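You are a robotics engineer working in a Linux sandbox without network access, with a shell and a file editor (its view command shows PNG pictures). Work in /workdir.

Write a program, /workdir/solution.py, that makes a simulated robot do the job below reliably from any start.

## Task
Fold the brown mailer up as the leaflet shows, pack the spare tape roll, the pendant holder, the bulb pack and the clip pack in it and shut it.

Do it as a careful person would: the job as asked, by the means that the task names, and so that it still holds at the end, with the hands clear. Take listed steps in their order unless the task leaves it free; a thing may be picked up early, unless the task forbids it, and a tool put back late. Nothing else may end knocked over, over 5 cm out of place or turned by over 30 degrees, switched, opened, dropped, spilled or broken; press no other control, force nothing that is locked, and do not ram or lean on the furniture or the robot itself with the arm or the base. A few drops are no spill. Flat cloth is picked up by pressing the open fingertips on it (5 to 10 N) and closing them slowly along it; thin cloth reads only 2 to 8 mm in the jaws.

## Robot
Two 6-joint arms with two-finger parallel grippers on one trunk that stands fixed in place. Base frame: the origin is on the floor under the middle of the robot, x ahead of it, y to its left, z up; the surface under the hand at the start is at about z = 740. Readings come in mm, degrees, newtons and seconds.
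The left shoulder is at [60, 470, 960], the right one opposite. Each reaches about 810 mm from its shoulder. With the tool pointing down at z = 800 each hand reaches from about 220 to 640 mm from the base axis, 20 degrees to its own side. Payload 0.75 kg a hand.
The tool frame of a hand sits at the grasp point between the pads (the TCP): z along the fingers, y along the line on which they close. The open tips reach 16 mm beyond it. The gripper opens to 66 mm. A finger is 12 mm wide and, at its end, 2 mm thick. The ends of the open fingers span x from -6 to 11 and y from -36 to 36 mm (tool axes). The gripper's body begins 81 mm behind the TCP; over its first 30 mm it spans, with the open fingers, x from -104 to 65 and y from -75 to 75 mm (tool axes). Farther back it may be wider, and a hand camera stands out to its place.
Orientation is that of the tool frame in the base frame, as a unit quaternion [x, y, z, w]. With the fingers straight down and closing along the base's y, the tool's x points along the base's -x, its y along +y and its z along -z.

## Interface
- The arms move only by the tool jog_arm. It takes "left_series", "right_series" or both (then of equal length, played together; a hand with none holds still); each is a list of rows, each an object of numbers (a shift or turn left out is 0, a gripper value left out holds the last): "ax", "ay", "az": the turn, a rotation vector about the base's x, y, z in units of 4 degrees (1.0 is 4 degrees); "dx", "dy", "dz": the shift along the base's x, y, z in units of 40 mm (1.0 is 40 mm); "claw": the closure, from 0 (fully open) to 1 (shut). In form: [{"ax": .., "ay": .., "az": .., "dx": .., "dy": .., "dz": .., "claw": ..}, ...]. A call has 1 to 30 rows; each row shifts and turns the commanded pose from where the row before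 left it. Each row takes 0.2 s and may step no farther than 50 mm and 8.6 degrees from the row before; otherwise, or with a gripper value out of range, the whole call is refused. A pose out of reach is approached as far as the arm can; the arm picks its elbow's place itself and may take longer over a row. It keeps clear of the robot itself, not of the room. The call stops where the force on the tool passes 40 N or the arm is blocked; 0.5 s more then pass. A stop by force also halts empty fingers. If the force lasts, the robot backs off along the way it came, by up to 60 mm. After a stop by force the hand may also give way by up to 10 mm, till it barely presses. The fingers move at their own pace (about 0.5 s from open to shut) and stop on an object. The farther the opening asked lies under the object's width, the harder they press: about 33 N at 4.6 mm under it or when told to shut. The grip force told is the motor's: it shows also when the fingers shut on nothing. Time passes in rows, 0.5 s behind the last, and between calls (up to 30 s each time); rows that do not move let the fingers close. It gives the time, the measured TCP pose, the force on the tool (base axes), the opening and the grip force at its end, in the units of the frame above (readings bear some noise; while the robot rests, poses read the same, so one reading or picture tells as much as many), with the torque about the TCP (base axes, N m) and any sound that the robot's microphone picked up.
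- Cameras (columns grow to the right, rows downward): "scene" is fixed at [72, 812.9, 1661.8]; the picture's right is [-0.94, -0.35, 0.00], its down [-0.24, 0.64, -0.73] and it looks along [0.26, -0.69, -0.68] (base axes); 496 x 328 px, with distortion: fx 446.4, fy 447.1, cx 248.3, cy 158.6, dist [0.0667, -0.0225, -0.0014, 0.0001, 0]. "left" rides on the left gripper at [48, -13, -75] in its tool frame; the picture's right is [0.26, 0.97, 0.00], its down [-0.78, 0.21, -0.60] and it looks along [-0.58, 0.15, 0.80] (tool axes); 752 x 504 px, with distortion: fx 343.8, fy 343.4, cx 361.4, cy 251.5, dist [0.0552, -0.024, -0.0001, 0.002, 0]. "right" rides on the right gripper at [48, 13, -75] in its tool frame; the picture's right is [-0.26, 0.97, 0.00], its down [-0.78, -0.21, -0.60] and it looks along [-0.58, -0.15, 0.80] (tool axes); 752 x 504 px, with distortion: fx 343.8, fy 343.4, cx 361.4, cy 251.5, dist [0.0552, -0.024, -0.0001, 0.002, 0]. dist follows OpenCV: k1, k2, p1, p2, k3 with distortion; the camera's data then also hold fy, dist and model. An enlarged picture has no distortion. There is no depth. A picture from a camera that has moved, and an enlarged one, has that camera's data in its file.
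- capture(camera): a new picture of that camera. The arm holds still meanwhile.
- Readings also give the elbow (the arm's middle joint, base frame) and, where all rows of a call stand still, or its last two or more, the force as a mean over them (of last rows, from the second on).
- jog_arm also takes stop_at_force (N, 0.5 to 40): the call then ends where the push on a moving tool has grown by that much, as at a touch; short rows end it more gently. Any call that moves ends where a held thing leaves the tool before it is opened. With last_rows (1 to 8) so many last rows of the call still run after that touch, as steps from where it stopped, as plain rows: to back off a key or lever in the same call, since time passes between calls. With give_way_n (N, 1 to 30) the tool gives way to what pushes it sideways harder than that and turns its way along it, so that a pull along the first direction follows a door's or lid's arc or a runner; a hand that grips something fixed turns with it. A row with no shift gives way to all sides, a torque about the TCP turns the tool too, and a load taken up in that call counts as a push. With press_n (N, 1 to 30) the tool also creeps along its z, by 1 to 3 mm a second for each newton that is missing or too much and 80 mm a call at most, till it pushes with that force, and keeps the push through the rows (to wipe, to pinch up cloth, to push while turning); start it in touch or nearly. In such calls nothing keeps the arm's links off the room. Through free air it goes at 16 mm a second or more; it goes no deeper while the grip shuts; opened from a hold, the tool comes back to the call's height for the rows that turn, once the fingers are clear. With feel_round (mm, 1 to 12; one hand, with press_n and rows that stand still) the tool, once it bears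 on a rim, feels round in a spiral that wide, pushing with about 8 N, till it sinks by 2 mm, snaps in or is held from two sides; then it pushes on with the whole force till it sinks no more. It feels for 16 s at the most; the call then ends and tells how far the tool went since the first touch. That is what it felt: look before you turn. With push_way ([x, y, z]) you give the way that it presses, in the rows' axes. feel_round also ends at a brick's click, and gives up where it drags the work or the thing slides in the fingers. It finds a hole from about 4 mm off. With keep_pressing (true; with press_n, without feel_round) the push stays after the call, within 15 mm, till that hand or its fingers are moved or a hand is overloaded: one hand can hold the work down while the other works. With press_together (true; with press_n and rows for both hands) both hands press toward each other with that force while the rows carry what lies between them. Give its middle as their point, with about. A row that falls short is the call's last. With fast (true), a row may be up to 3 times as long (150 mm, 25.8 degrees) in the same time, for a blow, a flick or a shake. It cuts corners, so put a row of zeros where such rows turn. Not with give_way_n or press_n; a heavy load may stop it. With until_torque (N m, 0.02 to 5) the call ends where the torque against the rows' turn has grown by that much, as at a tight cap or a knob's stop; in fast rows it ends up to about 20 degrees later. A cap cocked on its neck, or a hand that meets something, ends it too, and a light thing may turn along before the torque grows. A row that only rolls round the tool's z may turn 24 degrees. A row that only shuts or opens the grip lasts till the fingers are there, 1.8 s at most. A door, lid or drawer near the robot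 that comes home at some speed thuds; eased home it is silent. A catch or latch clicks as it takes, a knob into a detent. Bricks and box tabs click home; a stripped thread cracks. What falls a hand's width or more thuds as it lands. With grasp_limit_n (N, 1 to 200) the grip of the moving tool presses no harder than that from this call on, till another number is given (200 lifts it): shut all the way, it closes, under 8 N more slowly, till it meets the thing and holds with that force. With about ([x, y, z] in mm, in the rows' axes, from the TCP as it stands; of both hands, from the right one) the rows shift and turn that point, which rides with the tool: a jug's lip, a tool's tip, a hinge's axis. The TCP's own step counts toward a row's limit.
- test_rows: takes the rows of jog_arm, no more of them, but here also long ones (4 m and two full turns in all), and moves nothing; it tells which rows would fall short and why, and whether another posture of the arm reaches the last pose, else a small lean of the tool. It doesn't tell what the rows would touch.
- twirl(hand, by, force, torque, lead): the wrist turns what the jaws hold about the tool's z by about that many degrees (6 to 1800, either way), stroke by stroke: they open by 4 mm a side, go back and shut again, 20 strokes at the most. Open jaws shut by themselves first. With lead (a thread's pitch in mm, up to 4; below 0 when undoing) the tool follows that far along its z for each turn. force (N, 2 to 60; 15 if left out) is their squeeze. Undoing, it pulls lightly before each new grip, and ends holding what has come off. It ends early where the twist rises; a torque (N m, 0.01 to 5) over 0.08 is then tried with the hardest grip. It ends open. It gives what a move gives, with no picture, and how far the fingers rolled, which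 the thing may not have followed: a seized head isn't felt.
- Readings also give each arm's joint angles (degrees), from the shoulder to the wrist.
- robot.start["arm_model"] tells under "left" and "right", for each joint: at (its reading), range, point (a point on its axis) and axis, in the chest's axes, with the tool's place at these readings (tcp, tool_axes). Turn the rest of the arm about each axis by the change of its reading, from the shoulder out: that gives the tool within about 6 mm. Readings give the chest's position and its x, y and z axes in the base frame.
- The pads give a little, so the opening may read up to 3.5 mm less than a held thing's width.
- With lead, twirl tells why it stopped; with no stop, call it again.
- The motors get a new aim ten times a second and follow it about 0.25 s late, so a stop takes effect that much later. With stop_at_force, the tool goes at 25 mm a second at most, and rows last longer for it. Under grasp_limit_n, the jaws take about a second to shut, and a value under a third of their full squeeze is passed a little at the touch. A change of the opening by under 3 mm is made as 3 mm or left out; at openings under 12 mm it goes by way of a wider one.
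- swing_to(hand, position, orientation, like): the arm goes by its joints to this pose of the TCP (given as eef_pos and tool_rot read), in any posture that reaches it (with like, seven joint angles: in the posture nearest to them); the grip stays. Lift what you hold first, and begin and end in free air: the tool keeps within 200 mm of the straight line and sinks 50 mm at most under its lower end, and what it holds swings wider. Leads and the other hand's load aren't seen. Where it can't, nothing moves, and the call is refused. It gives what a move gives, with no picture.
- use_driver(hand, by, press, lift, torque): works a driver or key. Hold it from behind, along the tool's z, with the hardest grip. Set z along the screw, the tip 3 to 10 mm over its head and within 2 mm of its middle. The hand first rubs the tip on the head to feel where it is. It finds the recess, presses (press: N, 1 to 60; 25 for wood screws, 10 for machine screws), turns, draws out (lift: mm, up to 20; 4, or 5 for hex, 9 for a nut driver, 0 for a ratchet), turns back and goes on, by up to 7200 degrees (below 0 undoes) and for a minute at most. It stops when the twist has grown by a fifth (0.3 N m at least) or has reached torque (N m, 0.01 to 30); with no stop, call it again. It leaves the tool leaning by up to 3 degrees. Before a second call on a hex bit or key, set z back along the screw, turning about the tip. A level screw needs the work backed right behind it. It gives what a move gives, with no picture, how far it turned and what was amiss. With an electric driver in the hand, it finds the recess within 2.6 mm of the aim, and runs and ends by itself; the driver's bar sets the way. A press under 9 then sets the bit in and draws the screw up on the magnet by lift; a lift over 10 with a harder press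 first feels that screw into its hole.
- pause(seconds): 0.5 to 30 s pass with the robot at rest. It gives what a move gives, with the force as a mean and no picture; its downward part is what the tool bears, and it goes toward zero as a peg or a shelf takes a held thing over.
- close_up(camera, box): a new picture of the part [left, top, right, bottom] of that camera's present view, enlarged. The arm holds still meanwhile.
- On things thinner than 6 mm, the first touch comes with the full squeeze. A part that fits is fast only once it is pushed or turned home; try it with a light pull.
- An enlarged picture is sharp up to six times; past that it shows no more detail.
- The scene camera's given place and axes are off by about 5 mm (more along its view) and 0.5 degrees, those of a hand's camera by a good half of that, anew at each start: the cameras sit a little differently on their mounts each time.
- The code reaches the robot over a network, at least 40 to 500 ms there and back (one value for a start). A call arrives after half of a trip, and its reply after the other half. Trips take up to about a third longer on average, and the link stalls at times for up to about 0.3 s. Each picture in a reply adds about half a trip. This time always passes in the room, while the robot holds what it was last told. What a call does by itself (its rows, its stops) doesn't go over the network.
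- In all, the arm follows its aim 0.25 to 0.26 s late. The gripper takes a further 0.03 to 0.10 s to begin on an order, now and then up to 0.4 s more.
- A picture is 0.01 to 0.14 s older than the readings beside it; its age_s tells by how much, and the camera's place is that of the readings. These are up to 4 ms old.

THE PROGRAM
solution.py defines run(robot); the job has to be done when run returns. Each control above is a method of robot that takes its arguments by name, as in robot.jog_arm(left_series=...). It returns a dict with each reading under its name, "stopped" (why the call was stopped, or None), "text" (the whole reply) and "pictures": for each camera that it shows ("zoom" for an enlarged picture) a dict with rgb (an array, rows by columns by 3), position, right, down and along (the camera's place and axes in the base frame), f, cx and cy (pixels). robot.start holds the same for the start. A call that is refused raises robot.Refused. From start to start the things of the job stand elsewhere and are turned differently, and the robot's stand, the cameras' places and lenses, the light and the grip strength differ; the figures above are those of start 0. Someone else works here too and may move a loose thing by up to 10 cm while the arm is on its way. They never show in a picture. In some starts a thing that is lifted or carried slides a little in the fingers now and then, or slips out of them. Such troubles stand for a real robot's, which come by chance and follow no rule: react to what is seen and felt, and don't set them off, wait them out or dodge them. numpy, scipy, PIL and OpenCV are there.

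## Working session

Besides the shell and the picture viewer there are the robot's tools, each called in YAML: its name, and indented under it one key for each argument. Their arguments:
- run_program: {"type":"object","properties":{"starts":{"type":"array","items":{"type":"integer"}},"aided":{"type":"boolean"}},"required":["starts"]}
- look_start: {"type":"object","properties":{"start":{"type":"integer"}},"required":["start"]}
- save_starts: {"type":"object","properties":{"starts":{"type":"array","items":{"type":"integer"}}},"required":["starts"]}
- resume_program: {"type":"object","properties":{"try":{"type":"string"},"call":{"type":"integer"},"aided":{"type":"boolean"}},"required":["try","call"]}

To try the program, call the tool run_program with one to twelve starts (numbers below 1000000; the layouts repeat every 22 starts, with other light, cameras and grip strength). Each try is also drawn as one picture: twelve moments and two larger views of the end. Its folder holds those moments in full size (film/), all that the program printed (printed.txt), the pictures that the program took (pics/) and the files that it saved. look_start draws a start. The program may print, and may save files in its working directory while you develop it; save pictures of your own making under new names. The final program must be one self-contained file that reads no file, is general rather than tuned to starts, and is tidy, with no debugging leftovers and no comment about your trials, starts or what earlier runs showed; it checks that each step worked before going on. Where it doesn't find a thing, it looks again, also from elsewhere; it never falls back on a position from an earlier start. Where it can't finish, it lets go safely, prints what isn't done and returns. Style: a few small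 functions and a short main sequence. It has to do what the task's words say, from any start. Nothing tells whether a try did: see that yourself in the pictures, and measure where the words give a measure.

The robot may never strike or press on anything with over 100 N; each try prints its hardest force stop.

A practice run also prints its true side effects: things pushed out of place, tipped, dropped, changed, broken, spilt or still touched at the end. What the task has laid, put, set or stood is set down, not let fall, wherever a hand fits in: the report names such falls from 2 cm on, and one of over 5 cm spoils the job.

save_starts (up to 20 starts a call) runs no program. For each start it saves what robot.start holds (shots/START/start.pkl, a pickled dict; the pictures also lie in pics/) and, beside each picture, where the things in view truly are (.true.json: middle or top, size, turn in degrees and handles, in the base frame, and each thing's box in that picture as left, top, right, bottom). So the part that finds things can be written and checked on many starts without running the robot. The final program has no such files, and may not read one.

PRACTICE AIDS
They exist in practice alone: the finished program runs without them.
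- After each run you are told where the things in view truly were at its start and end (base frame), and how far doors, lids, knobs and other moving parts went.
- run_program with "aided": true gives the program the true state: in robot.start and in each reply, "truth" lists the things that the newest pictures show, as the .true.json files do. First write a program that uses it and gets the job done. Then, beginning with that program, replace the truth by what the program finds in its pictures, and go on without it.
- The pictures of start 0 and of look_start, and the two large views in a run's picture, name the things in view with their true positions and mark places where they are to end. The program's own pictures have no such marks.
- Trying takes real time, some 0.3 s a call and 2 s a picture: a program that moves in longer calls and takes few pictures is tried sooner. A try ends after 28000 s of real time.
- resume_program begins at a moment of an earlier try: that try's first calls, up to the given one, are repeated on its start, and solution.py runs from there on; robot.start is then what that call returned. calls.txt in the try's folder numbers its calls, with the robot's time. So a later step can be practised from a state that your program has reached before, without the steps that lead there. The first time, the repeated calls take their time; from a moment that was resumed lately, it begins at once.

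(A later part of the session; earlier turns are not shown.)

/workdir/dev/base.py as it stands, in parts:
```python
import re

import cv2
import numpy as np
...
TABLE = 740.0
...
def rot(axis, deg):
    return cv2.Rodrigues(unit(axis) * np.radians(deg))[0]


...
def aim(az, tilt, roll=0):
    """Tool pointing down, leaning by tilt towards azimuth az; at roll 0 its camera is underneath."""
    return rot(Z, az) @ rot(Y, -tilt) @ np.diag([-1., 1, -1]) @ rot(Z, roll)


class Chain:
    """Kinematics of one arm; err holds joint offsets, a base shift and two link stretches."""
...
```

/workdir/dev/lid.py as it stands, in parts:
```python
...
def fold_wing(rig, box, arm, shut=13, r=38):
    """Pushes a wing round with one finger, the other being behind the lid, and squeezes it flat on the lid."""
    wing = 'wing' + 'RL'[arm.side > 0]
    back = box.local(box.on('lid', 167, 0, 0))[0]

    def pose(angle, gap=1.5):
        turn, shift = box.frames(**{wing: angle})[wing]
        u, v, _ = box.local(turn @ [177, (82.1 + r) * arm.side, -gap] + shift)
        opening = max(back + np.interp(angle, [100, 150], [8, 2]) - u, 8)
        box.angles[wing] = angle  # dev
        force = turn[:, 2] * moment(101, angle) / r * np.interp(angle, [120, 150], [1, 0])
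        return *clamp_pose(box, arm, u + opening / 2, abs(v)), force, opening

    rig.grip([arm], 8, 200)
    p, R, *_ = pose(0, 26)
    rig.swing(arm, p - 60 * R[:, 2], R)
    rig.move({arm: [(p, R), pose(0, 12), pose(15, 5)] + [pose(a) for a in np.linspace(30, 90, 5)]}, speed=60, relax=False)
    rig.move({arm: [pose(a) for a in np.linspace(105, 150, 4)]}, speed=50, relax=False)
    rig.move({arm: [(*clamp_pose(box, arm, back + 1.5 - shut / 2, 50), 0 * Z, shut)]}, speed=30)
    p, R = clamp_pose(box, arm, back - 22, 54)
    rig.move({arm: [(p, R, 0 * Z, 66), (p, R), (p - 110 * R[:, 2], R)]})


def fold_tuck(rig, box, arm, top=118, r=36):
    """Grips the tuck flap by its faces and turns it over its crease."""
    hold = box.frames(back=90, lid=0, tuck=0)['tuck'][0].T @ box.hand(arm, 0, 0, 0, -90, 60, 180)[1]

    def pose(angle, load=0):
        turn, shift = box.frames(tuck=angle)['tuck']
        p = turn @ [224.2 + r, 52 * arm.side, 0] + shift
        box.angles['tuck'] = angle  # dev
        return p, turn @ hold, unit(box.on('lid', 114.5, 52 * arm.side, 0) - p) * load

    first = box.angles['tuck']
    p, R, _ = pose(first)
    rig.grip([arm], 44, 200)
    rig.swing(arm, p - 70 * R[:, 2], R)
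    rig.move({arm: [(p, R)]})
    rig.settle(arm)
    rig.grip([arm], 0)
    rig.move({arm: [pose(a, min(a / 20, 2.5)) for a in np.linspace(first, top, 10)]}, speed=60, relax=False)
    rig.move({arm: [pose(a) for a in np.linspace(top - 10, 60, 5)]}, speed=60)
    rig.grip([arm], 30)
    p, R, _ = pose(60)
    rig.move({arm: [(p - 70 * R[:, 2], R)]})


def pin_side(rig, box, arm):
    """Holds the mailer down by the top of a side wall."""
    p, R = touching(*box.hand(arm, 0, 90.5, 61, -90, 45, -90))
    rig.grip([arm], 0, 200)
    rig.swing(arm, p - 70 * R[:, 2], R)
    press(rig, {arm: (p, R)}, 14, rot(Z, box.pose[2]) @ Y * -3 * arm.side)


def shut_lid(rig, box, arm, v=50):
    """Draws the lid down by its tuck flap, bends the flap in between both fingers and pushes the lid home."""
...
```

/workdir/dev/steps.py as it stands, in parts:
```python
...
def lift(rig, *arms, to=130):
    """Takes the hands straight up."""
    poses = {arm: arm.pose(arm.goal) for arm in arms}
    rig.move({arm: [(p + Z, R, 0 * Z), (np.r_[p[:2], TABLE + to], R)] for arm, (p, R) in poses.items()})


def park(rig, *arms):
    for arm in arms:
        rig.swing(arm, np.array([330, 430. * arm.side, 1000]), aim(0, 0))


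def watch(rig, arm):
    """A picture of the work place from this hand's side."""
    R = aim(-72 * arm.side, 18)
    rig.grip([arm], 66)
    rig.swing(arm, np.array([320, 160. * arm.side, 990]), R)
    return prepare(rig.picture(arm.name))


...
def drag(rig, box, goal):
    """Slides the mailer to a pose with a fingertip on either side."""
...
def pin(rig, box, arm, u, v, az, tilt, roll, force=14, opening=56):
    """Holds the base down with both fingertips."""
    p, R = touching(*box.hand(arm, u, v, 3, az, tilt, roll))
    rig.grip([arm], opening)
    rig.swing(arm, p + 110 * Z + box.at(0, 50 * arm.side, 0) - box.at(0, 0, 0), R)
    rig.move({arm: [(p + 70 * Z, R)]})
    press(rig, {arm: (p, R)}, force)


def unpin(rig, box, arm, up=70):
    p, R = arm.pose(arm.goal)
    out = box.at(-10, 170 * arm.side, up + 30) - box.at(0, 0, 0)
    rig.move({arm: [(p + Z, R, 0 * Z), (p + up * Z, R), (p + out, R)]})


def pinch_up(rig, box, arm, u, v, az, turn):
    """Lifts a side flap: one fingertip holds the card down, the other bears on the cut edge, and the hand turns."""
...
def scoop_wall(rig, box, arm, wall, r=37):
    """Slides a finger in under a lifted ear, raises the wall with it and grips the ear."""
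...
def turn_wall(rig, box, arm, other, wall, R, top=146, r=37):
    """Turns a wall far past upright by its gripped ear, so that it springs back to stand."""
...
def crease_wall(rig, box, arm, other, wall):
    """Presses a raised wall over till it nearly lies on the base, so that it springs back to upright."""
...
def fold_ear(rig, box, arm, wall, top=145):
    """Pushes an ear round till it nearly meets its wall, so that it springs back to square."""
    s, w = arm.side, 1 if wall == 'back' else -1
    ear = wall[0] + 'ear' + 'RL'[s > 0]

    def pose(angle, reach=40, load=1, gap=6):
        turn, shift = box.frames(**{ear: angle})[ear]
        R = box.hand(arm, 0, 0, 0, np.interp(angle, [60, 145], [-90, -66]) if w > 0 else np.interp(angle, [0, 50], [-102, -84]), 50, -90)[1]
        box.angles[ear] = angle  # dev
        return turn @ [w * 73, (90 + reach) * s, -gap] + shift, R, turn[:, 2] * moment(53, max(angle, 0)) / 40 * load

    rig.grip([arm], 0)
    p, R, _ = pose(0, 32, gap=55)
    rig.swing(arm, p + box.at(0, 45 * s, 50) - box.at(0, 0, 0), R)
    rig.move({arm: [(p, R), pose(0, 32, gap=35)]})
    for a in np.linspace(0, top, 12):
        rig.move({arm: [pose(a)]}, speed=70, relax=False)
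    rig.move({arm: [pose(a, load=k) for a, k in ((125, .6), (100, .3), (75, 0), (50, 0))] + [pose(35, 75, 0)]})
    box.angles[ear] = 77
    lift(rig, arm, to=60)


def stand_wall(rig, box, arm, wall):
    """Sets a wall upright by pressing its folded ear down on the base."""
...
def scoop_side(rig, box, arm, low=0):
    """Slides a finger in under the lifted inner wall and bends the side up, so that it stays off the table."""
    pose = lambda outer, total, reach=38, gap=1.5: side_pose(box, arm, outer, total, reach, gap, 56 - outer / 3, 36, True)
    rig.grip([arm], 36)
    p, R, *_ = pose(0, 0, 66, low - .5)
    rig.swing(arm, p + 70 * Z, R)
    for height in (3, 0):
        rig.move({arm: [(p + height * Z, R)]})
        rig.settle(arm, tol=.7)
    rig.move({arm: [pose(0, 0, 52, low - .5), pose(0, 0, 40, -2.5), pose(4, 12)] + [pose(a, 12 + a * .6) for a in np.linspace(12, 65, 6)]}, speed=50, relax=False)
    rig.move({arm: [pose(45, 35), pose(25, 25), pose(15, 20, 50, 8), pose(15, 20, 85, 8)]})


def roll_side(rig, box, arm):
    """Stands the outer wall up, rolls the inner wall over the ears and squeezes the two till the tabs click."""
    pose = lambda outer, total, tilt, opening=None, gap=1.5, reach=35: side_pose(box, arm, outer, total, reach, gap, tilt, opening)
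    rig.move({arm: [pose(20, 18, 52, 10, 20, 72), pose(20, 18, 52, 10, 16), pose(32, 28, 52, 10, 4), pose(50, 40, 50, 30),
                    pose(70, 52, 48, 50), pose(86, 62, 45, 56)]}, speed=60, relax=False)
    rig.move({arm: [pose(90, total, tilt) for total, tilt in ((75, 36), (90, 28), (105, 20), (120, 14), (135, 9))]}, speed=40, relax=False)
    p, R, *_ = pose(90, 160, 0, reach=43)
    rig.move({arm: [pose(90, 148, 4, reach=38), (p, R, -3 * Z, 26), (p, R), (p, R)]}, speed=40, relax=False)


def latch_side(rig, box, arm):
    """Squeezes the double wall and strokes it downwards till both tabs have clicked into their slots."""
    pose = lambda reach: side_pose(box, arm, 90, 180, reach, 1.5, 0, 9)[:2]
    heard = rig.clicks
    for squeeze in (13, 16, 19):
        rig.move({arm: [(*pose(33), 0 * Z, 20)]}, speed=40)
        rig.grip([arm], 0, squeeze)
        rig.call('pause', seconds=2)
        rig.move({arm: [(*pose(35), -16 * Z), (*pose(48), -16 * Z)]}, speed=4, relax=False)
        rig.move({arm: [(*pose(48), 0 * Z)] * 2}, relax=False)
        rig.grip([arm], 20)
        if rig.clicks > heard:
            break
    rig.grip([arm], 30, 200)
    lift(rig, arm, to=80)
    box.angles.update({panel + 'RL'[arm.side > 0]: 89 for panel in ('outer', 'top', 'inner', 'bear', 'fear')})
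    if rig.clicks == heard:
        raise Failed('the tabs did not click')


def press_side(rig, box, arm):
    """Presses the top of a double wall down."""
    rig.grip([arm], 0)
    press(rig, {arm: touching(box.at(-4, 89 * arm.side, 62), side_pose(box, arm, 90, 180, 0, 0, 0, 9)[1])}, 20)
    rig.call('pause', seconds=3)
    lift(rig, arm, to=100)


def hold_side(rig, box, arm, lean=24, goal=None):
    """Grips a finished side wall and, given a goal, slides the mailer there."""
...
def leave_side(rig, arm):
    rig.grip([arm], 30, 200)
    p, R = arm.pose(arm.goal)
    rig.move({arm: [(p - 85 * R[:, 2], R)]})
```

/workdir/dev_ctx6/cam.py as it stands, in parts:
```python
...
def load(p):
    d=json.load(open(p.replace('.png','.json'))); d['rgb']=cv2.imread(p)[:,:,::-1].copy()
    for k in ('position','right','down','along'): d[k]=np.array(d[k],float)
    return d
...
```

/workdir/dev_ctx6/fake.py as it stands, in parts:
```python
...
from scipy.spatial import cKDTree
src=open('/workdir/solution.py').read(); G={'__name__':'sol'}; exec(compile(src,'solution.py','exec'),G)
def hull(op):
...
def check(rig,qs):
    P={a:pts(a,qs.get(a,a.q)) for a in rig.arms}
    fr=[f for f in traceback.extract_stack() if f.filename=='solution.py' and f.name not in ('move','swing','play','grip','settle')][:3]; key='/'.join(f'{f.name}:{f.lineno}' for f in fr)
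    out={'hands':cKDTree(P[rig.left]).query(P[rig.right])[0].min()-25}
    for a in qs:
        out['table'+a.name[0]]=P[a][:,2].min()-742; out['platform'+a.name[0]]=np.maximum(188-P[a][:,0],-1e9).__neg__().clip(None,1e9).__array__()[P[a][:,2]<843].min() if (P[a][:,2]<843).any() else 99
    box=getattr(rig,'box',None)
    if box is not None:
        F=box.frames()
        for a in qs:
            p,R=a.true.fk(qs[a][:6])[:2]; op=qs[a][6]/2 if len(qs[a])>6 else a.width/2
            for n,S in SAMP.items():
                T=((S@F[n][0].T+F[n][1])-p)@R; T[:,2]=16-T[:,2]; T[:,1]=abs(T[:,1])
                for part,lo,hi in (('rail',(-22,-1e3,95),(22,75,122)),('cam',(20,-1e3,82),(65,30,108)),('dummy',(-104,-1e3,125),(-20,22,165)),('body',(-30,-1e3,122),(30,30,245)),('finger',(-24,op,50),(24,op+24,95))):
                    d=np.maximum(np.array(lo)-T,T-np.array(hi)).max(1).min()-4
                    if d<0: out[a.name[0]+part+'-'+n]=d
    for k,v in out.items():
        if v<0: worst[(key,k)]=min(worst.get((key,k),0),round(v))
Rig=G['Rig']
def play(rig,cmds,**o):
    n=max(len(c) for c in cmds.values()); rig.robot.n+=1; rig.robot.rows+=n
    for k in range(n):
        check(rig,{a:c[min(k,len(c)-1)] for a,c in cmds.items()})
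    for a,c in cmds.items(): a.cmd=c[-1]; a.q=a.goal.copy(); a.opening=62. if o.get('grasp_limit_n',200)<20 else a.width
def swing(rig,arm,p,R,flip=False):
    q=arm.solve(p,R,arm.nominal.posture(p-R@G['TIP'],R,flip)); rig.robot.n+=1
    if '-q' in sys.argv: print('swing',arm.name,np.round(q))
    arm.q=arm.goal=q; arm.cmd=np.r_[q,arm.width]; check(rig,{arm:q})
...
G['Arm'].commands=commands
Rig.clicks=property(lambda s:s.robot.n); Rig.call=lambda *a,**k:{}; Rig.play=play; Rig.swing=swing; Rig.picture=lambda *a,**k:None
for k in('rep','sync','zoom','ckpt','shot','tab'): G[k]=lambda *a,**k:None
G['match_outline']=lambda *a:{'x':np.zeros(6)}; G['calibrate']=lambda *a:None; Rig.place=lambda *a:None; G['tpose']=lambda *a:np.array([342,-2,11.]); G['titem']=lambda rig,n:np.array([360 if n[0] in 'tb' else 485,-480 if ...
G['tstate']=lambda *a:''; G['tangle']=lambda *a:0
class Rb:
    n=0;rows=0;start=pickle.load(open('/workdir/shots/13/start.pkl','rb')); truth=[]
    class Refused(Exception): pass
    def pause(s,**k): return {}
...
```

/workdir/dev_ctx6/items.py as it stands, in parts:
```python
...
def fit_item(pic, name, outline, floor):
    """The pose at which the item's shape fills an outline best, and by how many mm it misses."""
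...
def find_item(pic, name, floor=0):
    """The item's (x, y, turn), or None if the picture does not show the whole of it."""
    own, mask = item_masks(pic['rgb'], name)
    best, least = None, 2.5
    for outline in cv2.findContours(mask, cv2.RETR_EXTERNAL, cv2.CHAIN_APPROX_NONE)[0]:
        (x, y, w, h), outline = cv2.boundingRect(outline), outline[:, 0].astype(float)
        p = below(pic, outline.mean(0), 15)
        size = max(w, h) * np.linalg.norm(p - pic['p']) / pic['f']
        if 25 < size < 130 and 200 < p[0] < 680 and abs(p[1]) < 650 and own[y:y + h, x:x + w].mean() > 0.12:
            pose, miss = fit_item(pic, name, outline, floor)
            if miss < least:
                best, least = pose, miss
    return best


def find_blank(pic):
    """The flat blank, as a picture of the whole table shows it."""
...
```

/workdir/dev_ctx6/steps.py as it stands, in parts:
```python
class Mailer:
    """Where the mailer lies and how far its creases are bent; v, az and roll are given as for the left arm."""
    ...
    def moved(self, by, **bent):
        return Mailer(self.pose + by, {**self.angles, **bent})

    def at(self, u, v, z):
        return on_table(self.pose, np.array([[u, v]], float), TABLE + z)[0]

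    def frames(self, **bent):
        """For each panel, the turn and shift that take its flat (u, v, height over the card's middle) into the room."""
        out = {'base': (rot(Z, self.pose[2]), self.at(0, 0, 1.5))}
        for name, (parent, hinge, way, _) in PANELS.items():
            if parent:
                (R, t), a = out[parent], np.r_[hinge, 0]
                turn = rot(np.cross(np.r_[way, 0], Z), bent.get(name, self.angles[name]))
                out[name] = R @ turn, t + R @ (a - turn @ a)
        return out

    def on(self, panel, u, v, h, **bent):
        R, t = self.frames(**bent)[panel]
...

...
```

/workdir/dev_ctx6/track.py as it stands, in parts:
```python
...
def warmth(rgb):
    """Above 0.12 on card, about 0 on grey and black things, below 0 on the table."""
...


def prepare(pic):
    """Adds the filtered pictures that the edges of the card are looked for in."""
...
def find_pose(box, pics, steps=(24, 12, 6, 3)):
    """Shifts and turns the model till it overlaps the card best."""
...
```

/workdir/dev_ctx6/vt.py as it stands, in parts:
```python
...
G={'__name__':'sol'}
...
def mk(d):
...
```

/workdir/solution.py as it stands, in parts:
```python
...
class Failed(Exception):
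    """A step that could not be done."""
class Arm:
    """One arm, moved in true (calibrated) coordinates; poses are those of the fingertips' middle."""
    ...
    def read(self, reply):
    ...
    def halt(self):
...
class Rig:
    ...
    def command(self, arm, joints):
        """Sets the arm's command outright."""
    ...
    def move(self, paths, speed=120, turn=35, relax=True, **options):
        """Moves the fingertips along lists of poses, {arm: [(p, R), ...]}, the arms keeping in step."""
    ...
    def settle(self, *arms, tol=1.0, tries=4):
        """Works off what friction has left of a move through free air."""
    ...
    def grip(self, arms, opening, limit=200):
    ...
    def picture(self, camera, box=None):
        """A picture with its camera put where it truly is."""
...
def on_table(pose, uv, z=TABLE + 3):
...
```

```bash
cd /workdir && cat > dev/carry.py <<'E'


LOOKOUTS = ((370, 320, 1040, -8), (285, 420, 1000, -10), (470, 400, 1000, 0), (380, 130, 1040, -8))
# where each item goes: u, v, lean of the hand, height of the fingertips, width between them
SLOTS = {'tape roll': (23, 32, 28, 6, 49), 'pendant holder': (28, -36, 30, 10, 32),
         'clip pack': (-20, -32, 0, 8, 50), 'bulb pack': (-24, 30, 0, 13, 56)}


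def locate(rig, places, names):
    """Searches the table for items with the hands' cameras and notes their places."""
    names = set(names)
    for x, y, z, tilt in LOOKOUTS:
        for arm in rig.arms:
            rig.grip([arm], 66, 200)
            rig.swing(arm, np.array([x, y * arm.side, z]), aim(0, tilt))
            pic = rig.picture(arm.name)
            park(rig, arm)
            for name in list(names):
                pose = find_item(pic, name)
                if pose is not None:
                    places[name] = pose
                    names.remove(name)
            if not names:
                return
    raise Failed(f'the {" and the ".join(names)} cannot be found')


def take(rig, arm, places, name, hold):
    """Goes to an item, looks again from close by and grips it; hold gives the hand's pose for the item's."""
    rig.grip([arm], 66, 200)
    p, R = hold(places[name])
    rig.swing(arm, p - 95 * R[:, 2], R)
    for _ in range(4):
        rig.move({arm: [(p - 58 * R[:, 2], R)]})
        before, seen = places[name], find_item(rig.picture(arm.name), name)
        if seen is None:
            raise Failed(f'the {name} is not where it was')
        places[name] = seen
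        p, R = hold(seen)
        if np.linalg.norm((seen - before)[:2]) < 8:
            break
    rig.move({arm: [(p - 32 * R[:, 2], R)]})
    rig.settle(arm)
    rig.move({arm: [(p, R)]}, speed=60)
    rig.grip([arm], 0, 9)
    carry(rig, arm, name, [(p + 12 * Z, R)])


def carry(rig, arm, name, poses, **pace):
    rig.move({arm: poses}, **pace)
    if arm.opening < 18:
        raise Failed(f'the {name} is not in the grip')


def distance(point, a, b):
    """From a point to the stretch between a and b."""
    return np.linalg.norm(a + (b - a) * np.clip((point - a) @ (b - a) / ((b - a) @ (b - a) + 1e-6), 0, 1) - point)


def put_aside(rig, places, name, x):
    """Carries an item just above the table to where it is out of the way of the folding."""
    arm = rig.left if places[name][1] > 0 else rig.right
    others, goal = [p[:2] for n, p in places.items() if n != name], np.array([x, 480. * arm.side, 0])
    while min(np.linalg.norm(goal[:2] - p) for p in others) < 75:
        goal[0] += 15 if x > 400 else -15

    def hold(pose):
        gap = min((p - pose[:2] for p in others), key=np.linalg.norm)
        az = pose[2] if 'pack' in name else np.degrees(np.arctan2(gap[1], gap[0])) * (np.linalg.norm(gap) < 110)
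        return np.r_[pose[:2], TABLE + 7], aim((az + 90) % 180 - 90, 0)

    take(rig, arm, places, name, hold)
    p, R = hold(places[name])
    up = Z * (42 if min(distance(q, p[:2], goal[:2]) for q in others) < 72 else 12)
    down = np.r_[goal[:2], TABLE + 7]
    carry(rig, arm, name, [(p + up, R), (down + up, aim(0, 0))])
    rig.move({arm: [(down - Z, aim(0, 0))]}, speed=40)
    rig.grip([arm], 66, 200)
    lift(rig, arm, to=100)
    places[name] = goal


def pack_item(rig, box, places, name):
    """Takes an item and sets it down in its place in the mailer."""
    arm = rig.left if places[name][1] > 0 else rig.right
    s, (u, v, lean, z, width) = arm.side, SLOTS[name]

    def heading(pose):
        natural = np.degrees(np.arctan2(pose[1] - 470 * s, pose[0] - 60)) + 60 * s
        return natural + s * (((pose[2] + 90 - natural) * s + 45) % 180 - 45) * ('pack' in name)

    over = lambda u, v, h, turn=0: (box.at(u, v, z + h), aim(box.pose[2] + turn, lean, 180))
    take(rig, arm, places, name, lambda pose: (np.r_[pose[:2], TABLE + z], aim(heading(pose), lean, 180)))
    carry(rig, arm, name, [over(-30, 330 * s, 14, heading(places[name]) / 2), over(-30, 220 * s, 20, 10 * s)])
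    carry(rig, arm, name, [over(-30, 190 * s, 80), over(u - 8, v, 80), over(u, v, 45)])
    rig.settle(arm)
    carry(rig, arm, name, [over(u, v, 2)], speed=40)
    rig.grip([arm], width + 7, 200)
    rig.move({arm: [over(u, v, 40), over(u - 10, v, 80), over(-40, 200 * s, 110)]})
    del places[name]
E
cat > dev/main.py <<'E'


def retreat(rig):
    """Lets go of everything and takes both hands clear."""
    for arm in sorted(rig.arms, key=lambda arm: arm.push[2] < -8):
        p, R = arm.pose()
        arm.halt()
        arm.pusher = np.zeros(3)
        for step in (lambda: rig.command(arm, arm.cmd[:6]),
                     lambda: rig.grip([arm], min(arm.opening + 14, 66)),
                     lambda: p[2] < TABLE + 200 and rig.move({arm: [(p - 25 * R[:, 2] + 4 * Z, R), (p - 70 * R[:, 2] + 25 * Z, R)]}),
                     lambda: park(rig, arm)):
            with suppress(Failed):
                step()


def observe(rig, box, *arms, **ranges):
    """Updates the model from the hands' cameras; if they show too little of it, the fixed camera helps."""
    arms = arms or rig.arms
    for look in range(3):
        if look:
            find_pose(box, [prepare(rig.picture('scene'))])
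        pics = [watch(rig, arm, look) for arm in arms]
        park(rig, *arms)
        if track(box, pics, **ranges) > 100 * len(pics):
            return
    raise Failed('the mailer cannot be made out')


def until(rig, box, what, done, step, tries=3, **ranges):
    """Does a step, and again if need be, till the pictures show its result."""
    for _ in range(tries):
        if done():
            return
        try:
            step()
        except Failed as why:
            print(f'{what}: {why}')
            retreat(rig)
        observe(rig, box, **ranges)
    if not done():
        raise Failed(what)


def handle(rig, places, name, step):
    """Does something with an item; after a mishap the item is looked for anew."""
    for _ in range(4):
        try:
            return step()
        except Failed as why:
            print(why)
            retreat(rig)
            locate(rig, places, [name])
    raise Failed(f'moving the {name}')


def find_mailer(rig):
    """Finds the flat blank and calibrates both arms on it."""
    park(rig, *rig.arms)
    for _ in range(4):
        box = find_blank(rig.picture('scene'))
        for arm in rig.arms:
            box = box or find_blank(watch(rig, arm))
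        if box and all(calibrate(rig, arm, box) for arm in rig.arms):
            shift = np.mean([arm.true.err[6:8] for arm in rig.arms], 0)
            box.pose[:2] -= shift
            for arm in rig.arms:
                arm.true = Chain(arm.model, arm.chest, arm.true.err - np.r_[np.zeros(6), shift, 0, 0, 0])
            check = box.moved(0)
            observe(rig, check)
            if np.linalg.norm(check.pose - box.pose) < 4:
                return box
    raise Failed('finding the flat mailer')


def clear_table(rig):
    """Moves the items out of the way; gives their places."""
    places = {}
    locate(rig, places, SLOTS)
    for s in (1, -1):
        names = sorted((name for name in places if places[name][1] * s > 0), key=lambda name: places[name][0])
        for k, name in sorted(enumerate(names), key=lambda entry: -abs(places[entry[1]][1])):
            handle(rig, places, name, lambda: put_aside(rig, places, name, 360 + 120 * k))
    park(rig, *rig.arms)
    return places


def centre(rig, box, x):
    """Brings the unfolded mailer square in front of the robot."""
    goal = np.array([x, 0, 0])
    until(rig, box, 'sliding the mailer into place', lambda: (np.abs(box.pose - goal) < [7, 15, 4]).all(),
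          lambda: drag(rig, box, goal), tries=5)


def lift_flap(rig, box, arm, flap, u, v, az, turn):
    """Leaves the edge of a side flap standing off the table, so that a finger can get under it."""
    flap += 'RL'[arm.side > 0]
    until(rig, box, 'lifting a flap', lambda: box.on(flap, u, v * arm.side, 0)[2] > TABLE + 5.5,
          lambda: pinch_up(rig, box, arm, u, v, az, turn), tries=4, **{flap: (0, 36)})


def fold_wall(rig, box, wall, x):
    """Folds the back or the front wall up."""
    arm, other = rig.arms
    ranges = {wall: (0, 111), wall[0] + 'earL': (-60, 45), wall[0] + 'earR': (-60, 15)}

    def turn():
        centre(rig, box, x)
        lift_flap(rig, box, arm, wall[0] + 'ear', 80 if wall == 'back' else -80, 142.3, 0, 25)
        pin(rig, box, other, *((-5, 20, -85, 35, 0) if wall == 'back' else (0, 35, 0, 10, 180)))
        turn_wall(rig, box, arm, other, wall, scoop_wall(rig, box, arm, wall))
        observe(rig, box, arm, **ranges)
        if box.angles[wall] < 50:
            raise Failed('it has not risen')

    def fold():
        if box.angles[wall] < 50:
            turn()
        else:
            pin(rig, box, other, 0, 178, -90, 30, 0)
        crease_wall(rig, box, arm, other, wall)

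    until(rig, box, f'folding the {wall} wall', lambda: box.angles[wall] > 84, fold, tries=4, **ranges)


def fold_ears(rig, box, arm, other):
    """Folds in the two ears of one side."""
    ears = {wall: wall[0] + 'ear' + 'RL'[arm.side > 0] for wall in ('back', 'front')}
    left = lambda: [wall for wall, ear in ears.items() if box.angles[ear] < 66]

    def fold():
        pin(rig, box, other, -5, 25, 0, 12, 180)
        for wall in left():
            fold_ear(rig, box, arm, wall, 160 if wall == 'back' else 135)
        park(rig, arm)
        unpin(rig, box, other)

    until(rig, box, f'folding the {arm.name} ears', lambda: not left(), fold,
          back=(66, 105), front=(66, 105), **dict.fromkeys(ears.values(), (-60, 105)))


def square_walls(rig, box):
    """Sets upright whichever of the two walls leans outwards."""
    arm, other = rig.arms
    leaning = lambda: [wall for wall in ('back', 'front') if box.angles[wall] < 85]

    def square():
        pin(rig, box, other, -5, 25, 0, 12, 180)
        for wall in leaning():
            stand_wall(rig, box, arm, wall)
        park(rig, arm)
        unpin(rig, box, other)

    with suppress(Failed):
        until(rig, box, 'squaring the walls', lambda: not leaning(), square, tries=2, back=(66, 105), front=(66, 105))


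def side_done(box, arm):
    outer, top, inner = (box.angles[panel + 'RL'[arm.side > 0]] for panel in ('outer', 'top', 'inner'))
    return outer > 82 and outer + top + inner > 250


def fold_side(rig, box, arm, other):
    """Raises a side wall, rolls its inner wall over the ears and latches it."""
    n = 'RL'[arm.side > 0]
    ranges = {'outer' + n: (0, 96), 'top' + n: (0, 96), 'inner' + n: (0, 99)}

    def fold():
        flat = box.angles['outer' + n] < 12
        if flat:
            lift_flap(rig, box, arm, 'inner', -8, 215.4, 180, 36)
        if side_done(box, other):
            hold_side(rig, box, other)
        else:
            pin(rig, box, other, -1, 25, -62, 29, -140, 14, 0)
        if flat:
            scoop_side(rig, box, arm)
            observe(rig, box, arm, **ranges)
            if box.angles['outer' + n] < 12:
                raise Failed('it has not risen')
        roll_side(rig, box, arm)
        latch_side(rig, box, arm)
        if side_done(box, other):
            leave_side(rig, other)
        else:
            unpin(rig, box, other)
        park(rig, other)
        press_side(rig, box, arm)

    until(rig, box, f'folding the {arm.name} side', lambda: side_done(box, arm), fold, tries=4,
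          back=(66, 99), front=(66, 99), **ranges)


def fold_tray(rig, box):
    left, right = rig.arms
    observe(rig, box)
    centre(rig, box, 349)
    for arm in rig.arms:
        lift_flap(rig, box, arm, 'inner', -8, 215.4, 180, 36)
    fold_wall(rig, box, 'back', 349)
    fold_wall(rig, box, 'front', 382)
    fold_ears(rig, box, left, right)
    fold_ears(rig, box, right, left)
    square_walls(rig, box)
    fold_side(rig, box, left, right)
    fold_side(rig, box, right, left)


def place_tray(rig, box):
    """Slides the tray square in front of the robot."""
    goal = np.array([372, 0, 0])

    def slide():
        hold_side(rig, box, rig.left, 38, goal)
        leave_side(rig, rig.left)

    until(rig, box, 'sliding the mailer into place', lambda: (np.abs(box.pose - goal) < [10, 15, 5]).all(), slide, tries=4)


def pack(rig, box, places):
    place_tray(rig, box)
    for name in [name for name in SLOTS if name in places]:
        handle(rig, places, name, lambda: pack_item(rig, box, places, name))
        park(rig, *rig.arms)
        observe(rig, box)


def shut(rig, box):
    """Folds the tuck flap and the wings, and shuts the lid."""
    left, right = rig.arms

    def crease(arm, other, flap, least, fold):
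        def step():
            place_tray(rig, box)
            hold_side(rig, box, other, 38)
            fold(rig, box, arm)
            leave_side(rig, other)

        until(rig, box, 'folding a flap of the lid', lambda: box.angles[flap] > least, step, lid=(-15, 45), **{flap: (0, 120)})

    def close():
        place_tray(rig, box)
        pin_side(rig, box, left)
        shut_lid(rig, box, right)
        park(rig, right)
        unpin(rig, box, left, 20)

    crease(right, left, 'tuck', 45, fold_tuck)
    crease(right, left, 'wingR', 87, fold_wing)
    crease(left, right, 'wingL', 87, fold_wing)
    until(rig, box, 'shutting the lid', lambda: box.angles['lid'] > 85, close, tries=4, lid=(-15, 93), tuck=(30, 120))


def run(robot):
    rig = Rig(robot)
    try:
        box = find_mailer(rig)
        places = clear_table(rig)
        fold_tray(rig, box)
        pack(rig, box, places)
        shut(rig, box)
        print('The mailer is folded, packed and shut.')
    except Failed as why:
        print(f'Not done: {why}.')
        retreat(rig)
E
python3 - <<'E'
s=open('/workdir/dev/steps.py').read()
s=s.replace('''def watch(rig, arm):
    """A picture of the work place from this hand's side."""
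    R = aim(-72 * arm.side, 18)
    rig.grip([arm], 66)
    rig.swing(arm, np.array([320, 160. * arm.side, 990]), R)
''','''def watch(rig, arm, further=0):
    """A picture of the work place from this hand's side."""
    rig.grip([arm], 66, 200)
    rig.swing(arm, np.array([320, (170. + 25 * further) * arm.side, 990 + 25 * further]), aim(-72 * arm.side, 18))
''')
s=s.replace("""    rig.move({arm: [pose(45, 35), pose(25, 25), pose(15, 20, 50, 8), pose(15, 20, 85, 8)]})
""","""    rig.move({arm: [pose(45, 35), pose(25, 25), pose(15, 20, 50, 8), pose(15, 20, 85, 8)]})
    lift(rig, arm, to=110)
    box.angles.update({panel + 'RL'[arm.side > 0]: angle for panel, angle in (('outer', 28), ('top', 8), ('inner', 14))})
""")
s=s.replace("""    rig.move({arm: [pose(20, 18, 52, 10, 20, 72), pose(20, 18, 52, 10, 16), pose(32""","""    rig.grip([arm], 10)
    p, R, *_ = pose(20, 18, 52, 10, 20, 85)
    rig.swing(arm, p + 60 * Z, R)
    rig.move({arm: [(p, R)]})
    rig.move({arm: [pose(20, 18, 52, 10, 20, 72), pose(20, 18, 52, 10, 16), pose(32""")
s=s.replace("""    rig.move({arm: [(p - 85 * R[:, 2], R)]})
""","""    rig.move({arm: [(p - 85 * R[:, 2], R)]})
    park(rig, arm)
""")
s=s.replace("if rig.clicks > heard:\n            break","if rig.clicks > heard + 1:\n            break")
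open('/workdir/dev/steps.py','w').write(s)
s=open('/workdir/dev/lid.py').read()
s=s.replace("""(p - 110 * R[:, 2], R)]})
""","""(p - 110 * R[:, 2], R)]})
    box.angles[wing] = 94
""")
s=s.replace("""    p, R, _ = pose(60)
    rig.move({arm: [(p - 70 * R[:, 2], R)]})
""","""    p, R, _ = pose(60)
    rig.move({arm: [(p - 70 * R[:, 2], R)]})
    box.angles['tuck'] = 59
""")
open('/workdir/dev/lid.py','w').write(s)
s=open('/workdir/dev/base.py').read()
s=s.replace("import re\n","import re\nfrom contextlib import suppress\n",1); open('/workdir/dev/base.py','w').write(s)
s=open('/workdir/dev/items.py').read()
s=s.replace("""own[y:y + h, x:x + w].mean() > 0.12:
            pose, miss = fit_item(pic, name, outline, floor)
            if miss < least:""","""own[y:y + h, x:x + w].mean() > 0.12:
            pose, miss = fit_item(pic, name, outline, floor)
            around = np.abs(warmth(pic['rgb'][max(y - 6, 0):y + h + 6, max(x - 6, 0):x + w + 6]))
            if miss < least and np.median(np.r_[around[0], around[-1], around[:, 0], around[:, -1]]) > 0.07:""")
open('/workdir/dev/items.py','w').write(s)
E
cat > dev/mk.sh <<'E'
# sh dev/mk.sh [expN]: dev build (expN defines main(robot)); sh dev/mk.sh final: the program itself
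cd /workdir; F="base arm model mailer cal track items steps lid carry main"
cat $(for f in $F; do echo dev/$f.py; done) > dev/_core.py
grep -v '# dev$' dev/_core.py > solution.py; cp dev/_core.py dev/_dry.py
if [ "$1" != final ]; then for o in solution.py dev/_dry.py; do cat dev/devtools.py $(for f in "$@"; do echo dev/$f.py; done) >> $o; done; fi
python3 -c "
import runpy; runpy.run_path('solution.py')"
E
cat > dev/devtools.py <<'E'


# ---------------------------------------------------------------- development only
import os, traceback, io, sys, pickle, builtins, time
np.set_printoptions(precision=1, suppress=True, linewidth=200)
_L = {'back wall':(56.5,0),'front wall':(-56.5,0),'left outer wall':(0,93.3),'right outer wall':(0,-93.3)}
_N = {'back wall':'back','front wall':'front','lid':'lid','tuck flap':'tuck'}
for _s in ('left','right'):
    for _a,_b in (('outer wall','outer'),('wall top','top'),('inner wall','inner'),('back ear','bear'),('front ear','fear'),('lid wing','wing')):
        _N[f'{_s} {_a}']=_b+_s[0].upper()
_D={'out':[],'dev':None,'depth':0,'places':None,'T':{}}
def print(*a,**k): _D['out'].append(f"{_D['dev'].n} "+' '.join(map(str,a)))
class Dev:
    def __init__(s, robot):
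        s.r=robot; s.start=robot.start; s.Refused=robot.Refused; s.n=0; s.truth=robot.start.get('truth',[]); s.log=[]
    def __getattr__(s,k):
        def f(**a):
            out=getattr(s.r,k)(**a); s.n+=1
            if 'truth' in out: s.truth=out['truth']; _D['T'].update({t['name']:t for t in s.truth})
            fr=[f'{f.name}:{f.lineno}' for f in traceback.extract_stack() if f.filename==main.__code__.co_filename and f.name not in('f','call','play','run','main','<lambda>','<listcomp>','<genexpr>','until','observe_')][-4:]
            rig=_D.get('rig'); tips={a.name:(*a.pose(a.goal),a.push.copy()) for a in rig.arms} if rig else None
            s.log.append((s.n,k,a,dict({x:y for x,y in out.items() if x not in('pictures','text')},where=fr,goal=tips)))
            if out.get('stopped') and 'left the tool' not in out['stopped']: print('  !stopped',fr,out['stopped'][:70])
            if out.get('heard'): print('  !heard',fr[-2:],out['heard'])
            return out
        return f
def tpose(T):
    A=[];B=[];y0=None
    for t in T:
        n=t['name'][13:]
        if 'pivot' in t and n in _L: A.append(_L[n]);B.append(t['pivot'][:2])
        if t['name']=='brown mailer': A.append((0,0));B.append(t['centre'][:2]);y0=t['yaw']+90;c0=t['centre'][:2]
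    if y0 is None: return np.zeros(3)
    A=np.array(A,float);B=np.array(B)
    return least_squares(lambda x:np.r_[(on_table(x,A)[:,:2]-B).ravel(),x[2]-y0],[*c0,y0]).x
def ckpt(rig,box):
    r=rig.robot
    pickle.dump((r.n,rig.clicks,box.__dict__,_D['places'],[{k:(v.__dict__ if isinstance(v,Chain) else v) for k,v in a.__dict__.items()} for a in rig.arms]),open(f'ck_{r.n}.pkl','wb'))
def restore(robot,path):
    n,clicks,b,places,arms=pickle.load(open(path,'rb')); rig=Rig.__new__(Rig); rig.robot=robot; rig.clicks=clicks; robot.n=n; rig.arms=[]
    for s in arms:
        a=Arm.__new__(Arm); a.__dict__.update(s)
        for k in('nominal','true'): c=Chain.__new__(Chain); c.__dict__.update(s[k]); setattr(a,k,c)
        rig.arms.append(a)
    rig.left,rig.right=rig.arms; box=Mailer(b['pose'],b['angles']); _D.update(places=places,rig=rig,box=box); return rig,box,places
_observe,_track,_find_item,_fit_arm,_calibrate,_clear,_run,_init=observe,track,find_item,fit_arm,calibrate,clear_table,run,Rig.__init__
def _init2(s,robot): _init(s,robot); _D['rig']=s
Rig.__init__=_init2
def track(box,pics,**ranges):
    before=(box.pose.copy(),dict(box.angles)); t0=time.time(); n=_track(box,pics,**ranges); T=list(_D['T'].values())
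    seen={_N[t['name'][13:]]:t['now'] for t in T if 'now' in t}; tp=tpose(T); _D['box']=box
    pickle.dump(dict(pics=[{k:v for k,v in p.items() if k not in('maps','card')} for p in pics],before=before,pose=tp,angles={**box.angles,**seen},seen=seen,ranges=ranges,est=(box.pose.copy(),dict(box.angles))),open(f"sync_{_D['dev'].n}.pkl",'wb'))
    fr=[f.name for f in traceback.extract_stack() if f.name not in('track','observe','until','<lambda>')][-1]
    show=lambda k,a: f"{k}={a:.0f}"+(f"({seen[k]:.0f})" if k in seen and abs(seen[k]-a)>2.5 else '' if k in seen else '?')
    print(fr,len(pics),n,np.round(box.pose).astype(int),'e',box.pose-tp if T else '',*[show(k,a) for k,a in box.angles.items() if k in ranges or abs(a-before[1][k])>4 or abs(a-seen.get(k,a))>4.5])
    return n
def observe(rig,box,*arms,**ranges):
    _D['T']={}; _observe(rig,box,*arms,**ranges)
    if not arms: ckpt(rig,box)
def find_item(pic,name,floor=0):
    p=_find_item(pic,name,floor); t=[t for t in _D['dev'].truth if t['name'].endswith(name)]; t=t[0] if t else None
    _D.setdefault('items',[]).append((_D['dev'].n,name,{k:v for k,v in pic.items() if k not in('maps','card')},p,t))
    if p is not None or t: print('item',name,p,'e',np.r_[p[:2]-t['centre'][:2],((p[2]-t['yaw']+90)%180-90)*('pack' in name)] if t and p is not None else t and t['centre'])
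    return p
def fit_arm(arm,views): _D['fit']=(len(views),_fit_arm(arm,views)); _D['views'+arm.name]=views; return _D['fit'][1]
def calibrate(rig,arm,box): _D['fit']=None; ok=_calibrate(rig,arm,box); print('cal',arm.name,ok,_D['fit'],arm.true.err); return ok
def clear_table(rig): _D['places']=_clear(rig); return _D['places']
def main(robot): _run(robot)
def run(robot):
    dev=_D['dev']=Dev(robot)
    try: main(dev)
    except Exception: print('CRASH',[f'{f.name}:{f.lineno}' for f in traceback.extract_tb(sys.exc_info()[2])][1:],traceback.format_exc().splitlines()[-1][:150])
    pickle.dump(dev.log,open('log.pkl','wb')); pickle.dump(_D.get('items',[]),open('items.pkl','wb')); open('dev.txt','w').write('\n'.join(_D['out'])+'\n'); builtins.print(_D['out'][-1][:150])
E
cat > dev/fake.py.new <<'E'
E
python3 - <<'E'
s=open('/workdir/dev/fake.py').read()
s=s.replace("open('/workdir/solution.py')","open('/workdir/dev/_dry.py')")
s=s.replace("if f.filename=='solution.py' and f.name not in ('move','swing','play','grip','settle')][:3]","if f.filename=='solution.py' and f.name not in ('move','swing','play','grip','settle','carry','press','lift')][-1:]")
s=s.replace("box=getattr(rig,'box',None)","box=BOX")
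i=s.index("for k in('rep'"); j=s.index("class Rb:")
s=s[:i]+'''BOX=G['Mailer']([342,-2,11.]); G['print']=print
def observe(rig,box,*arms,**r):
    for a in arms or rig.arms: G['watch'](rig,a)
    G['park'](rig,*(arms or rig.arms))
G['observe']=observe; G['prepare']=lambda p:p; G['find_blank']=lambda p:BOX; G['calibrate']=lambda *a:True; G['ckpt']=lambda *a:None
IT={'tape roll':[300,250,0.],'pendant holder':[480,215,0.],'bulb pack':[312,-340,20.],'clip pack':[409,-285,-40.]}
G['find_item']=lambda pic,n,floor=0:np.array((G['_D']['places'] or IT).get(n,IT[n]))
_pinch=G['pinch_up']
def pinch(rig,box,arm,u,v,az,turn):
    _pinch(rig,box,arm,u,v,az,turn); box.angles[('inner' if v>200 else 'bear' if u>0 else 'fear')+'RL'[arm.side>0]]=.575*(turn-13)
G['pinch_up']=pinch
_ears=G['fold_ears']
def ears(rig,box,a,b): _ears(rig,box,a,b); box.angles.update(back=84 if a.side<0 else 90,front=84 if a.side<0 else 90)
G['fold_ears']=ears
_stand=G['stand_wall']
def stand(rig,box,a,w): _stand(rig,box,a,w); box.angles[w]=90
G['stand_wall']=stand
_restore=G['restore']
def restore(*a):
    global BOX
    out=_restore(*a); BOX=out[1]; return out
G['restore']=restore
'''+s[j:]
open('/workdir/dev/fake.py','w').write(s)
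E
rm dev/fake.py.new; sed -i "s/for f in ('base','arm','model','cal','steps','lid')+tuple.*/for f in 'base arm model mailer cal track items steps lid carry main'.split():/" dev/vt.py; sh dev/mk.sh && time python3 dev/fake.py
```

```text
the tape roll is not in the grip
['main:1548', 'run:1473', 'clear_table:1547', 'clear_table:1298', 'handle:1267', 'retreat:1229', '<lambda>:1224', 'command:231'] KeyError: 'stopped'
dry ok, rows 13
real	0m0.582s
user	0m0.715s
sys	0m0.060s
```

```bash
cd /workdir && python3 - <<'E'
s=open('/workdir/dev/fake.py').read()
s=s.replace("a.opening=62. if o.get('grasp_limit_n',200)<20 else a.width","a.opening=a.width or 30.")
s=s.replace("Rig.call=lambda *a,**k:{}","Rig.call=lambda *a,**k:{'stopped':None}").replace("property(lambda s:s.robot.n)","property(lambda s:2*s.robot.n,lambda s,v:None)")
open('/workdir/dev/fake.py','w').write(s)
E
time python3 dev/fake.py
```

```text
The mailer is folded, packed and shut.
dry ok, rows 1564
  scoop_wall:843 lfinger-bearL0 lfinger-fearL-1
  crease_wall:891 lfinger-wingL-10 lfinger-lid-5
  crease_wall:894 lfinger-wingL0
  pin:795 rcam-tuck-8
  pin:796 rcam-tuck-7 rcam-lid-5 rrail-lid-1 rrail-tuck-1
  pin:797 rcam-lid-4 rcam-tuck-2 rrail-lid-1 rrail-wingR-1
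  unpin:803 rcam-lid-2 rcam-wingR-1 rrail-lid-2 rrail-wingR0 hands-5 rrail-tuck-2
  turn_wall:867 lcam-wingL-3
  fold_ear:916 lrail-innerL-1 hands-1 lcam-front0 lfinger-back-1 lfinger-lid-2 lfinger-bearL0 lrail-wingL-4 lfinger-wingL-2
  fold_ear:917 lfinger-bearL-8 lrail-innerL0 lfinger-fearL-12 rfinger-bearR-7 rfinger-fearR-11
  roll_side:972 hands-8 lfinger-outerL-1 lfinger-topL-1 rfinger-outerR-1 rfinger-topR-1
  latch_side:980 hands-4
  latch_side:981 hands-1 lfinger-outerL-1 rfinger-outerR-1
  latch_side:983 hands-5 lfinger-outerL-8 lfinger-topL-8 lfinger-innerL-7 lfinger-fearL-5 rfinger-outerR-8 rfinger-topR-8 rfinger-innerR-7 rfinger-fearR-5
  latch_side:984 hands-5 lfinger-outerL-8 lfinger-topL-8 lfinger-innerL-7 lfinger-fearL-5 rfinger-outerR-8 rfinger-topR-8 rfinger-innerR-7 rfinger-fearR-5
  latch_side:985 hands-5 lfinger-fearL-1 rfinger-fearR-1
  latch_side:988 hands-5
  latch_side:989 hands-5
  hold_side:1012 lfinger-outerL-2 lfinger-topL0 lfinger-innerL0 rfinger-outerR-2 rfinger-topR0 rfinger-innerR0
  hold_side:1015 lfinger-outerL-2 lfinger-topL0 lfinger-innerL0
  pack_item:1209 platforml-3
  pack_item:1213 lfinger-topL-2 lfinger-innerL-2 rfinger-topR-2 rfinger-innerR-2
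  pack_item:1214 lfinger-topL-2 lfinger-innerL-2
  fold_wing:1047 rfinger-lid-2 rfinger-wingR-2 lfinger-lid-2 lfinger-wingL-2
  fold_wing:1048 rfinger-lid-3 rfinger-wingR-3 lfinger-lid-3 lfinger-wingL-3
real	0m6.109s
user	0m6.257s
sys	0m0.036s
```

```bash
cd /workdir && python3 - <<'E'
s=open('dev/steps.py').read()
s=s.replace("""    rig.swing(arm, p + 110 * Z + box.at(0, 50 * arm.side, 0) - box.at(0, 0, 0), R)
    rig.move({arm: [(p + 70 * Z, R)]})""","""    rig.swing(arm, p + box.way(-25, 50 * arm.side, 110), R)
    rig.move({arm: [(p + box.way(-10, 0, 70), R)]})""")
s=s.replace("""    out = box.at(-10, 170 * arm.side, up + 30) - box.at(0, 0, 0)
    rig.move({arm: [(p + Z, R, 0 * Z), (p + up * Z, R), (p + out, R)]})""","""    rig.move({arm: [(p + Z, R, 0 * Z), (p + box.way(-up / 7, 0, up), R), (p + box.way(-20, 170 * arm.side, up + 30), R)]})""")
s=s.replace("p + box.at(0, 45 * s, 50) - box.at(0, 0, 0)","p + box.way(0, 45 * s, 50)")
open('dev/steps.py','w').write(s)
s=open('dev/mailer.py').read()
s=s.replace("    def frames(","""    def way(self, u, v, z=0):
        return rot(Z, self.pose[2]) @ [u, v, z]

    def frames(""")
open('dev/mailer.py','w').write(s)
s=open('dev/main.py').read()
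s=s.replace("360 + 120 * k","370 + 115 * k"); open('dev/main.py','w').write(s)
E
sh dev/mk.sh && python3 dev/fake.py | head -9
```

```text
The mailer is folded, packed and shut.
dry ok, rows 1565
  scoop_wall:845 lfinger-bearL0 lfinger-fearL-1
  crease_wall:893 lfinger-wingL-10 lfinger-lid-5
  crease_wall:896 lfinger-wingL0
  pin:800 rcam-lid-1 rrail-lid-1 rrail-wingR-1
  unpin:805 rcam-lid-1 rrail-lid0 rrail-wingR0 hands-8
  turn_wall:869 lcam-wingL-3
  fold_ear:918 lrail-innerL-1 hands-1 lcam-front0 lfinger-back-1 lfinger-lid-2 lfinger-bearL0 lrail-wingL-4 lfinger-wingL-2
```

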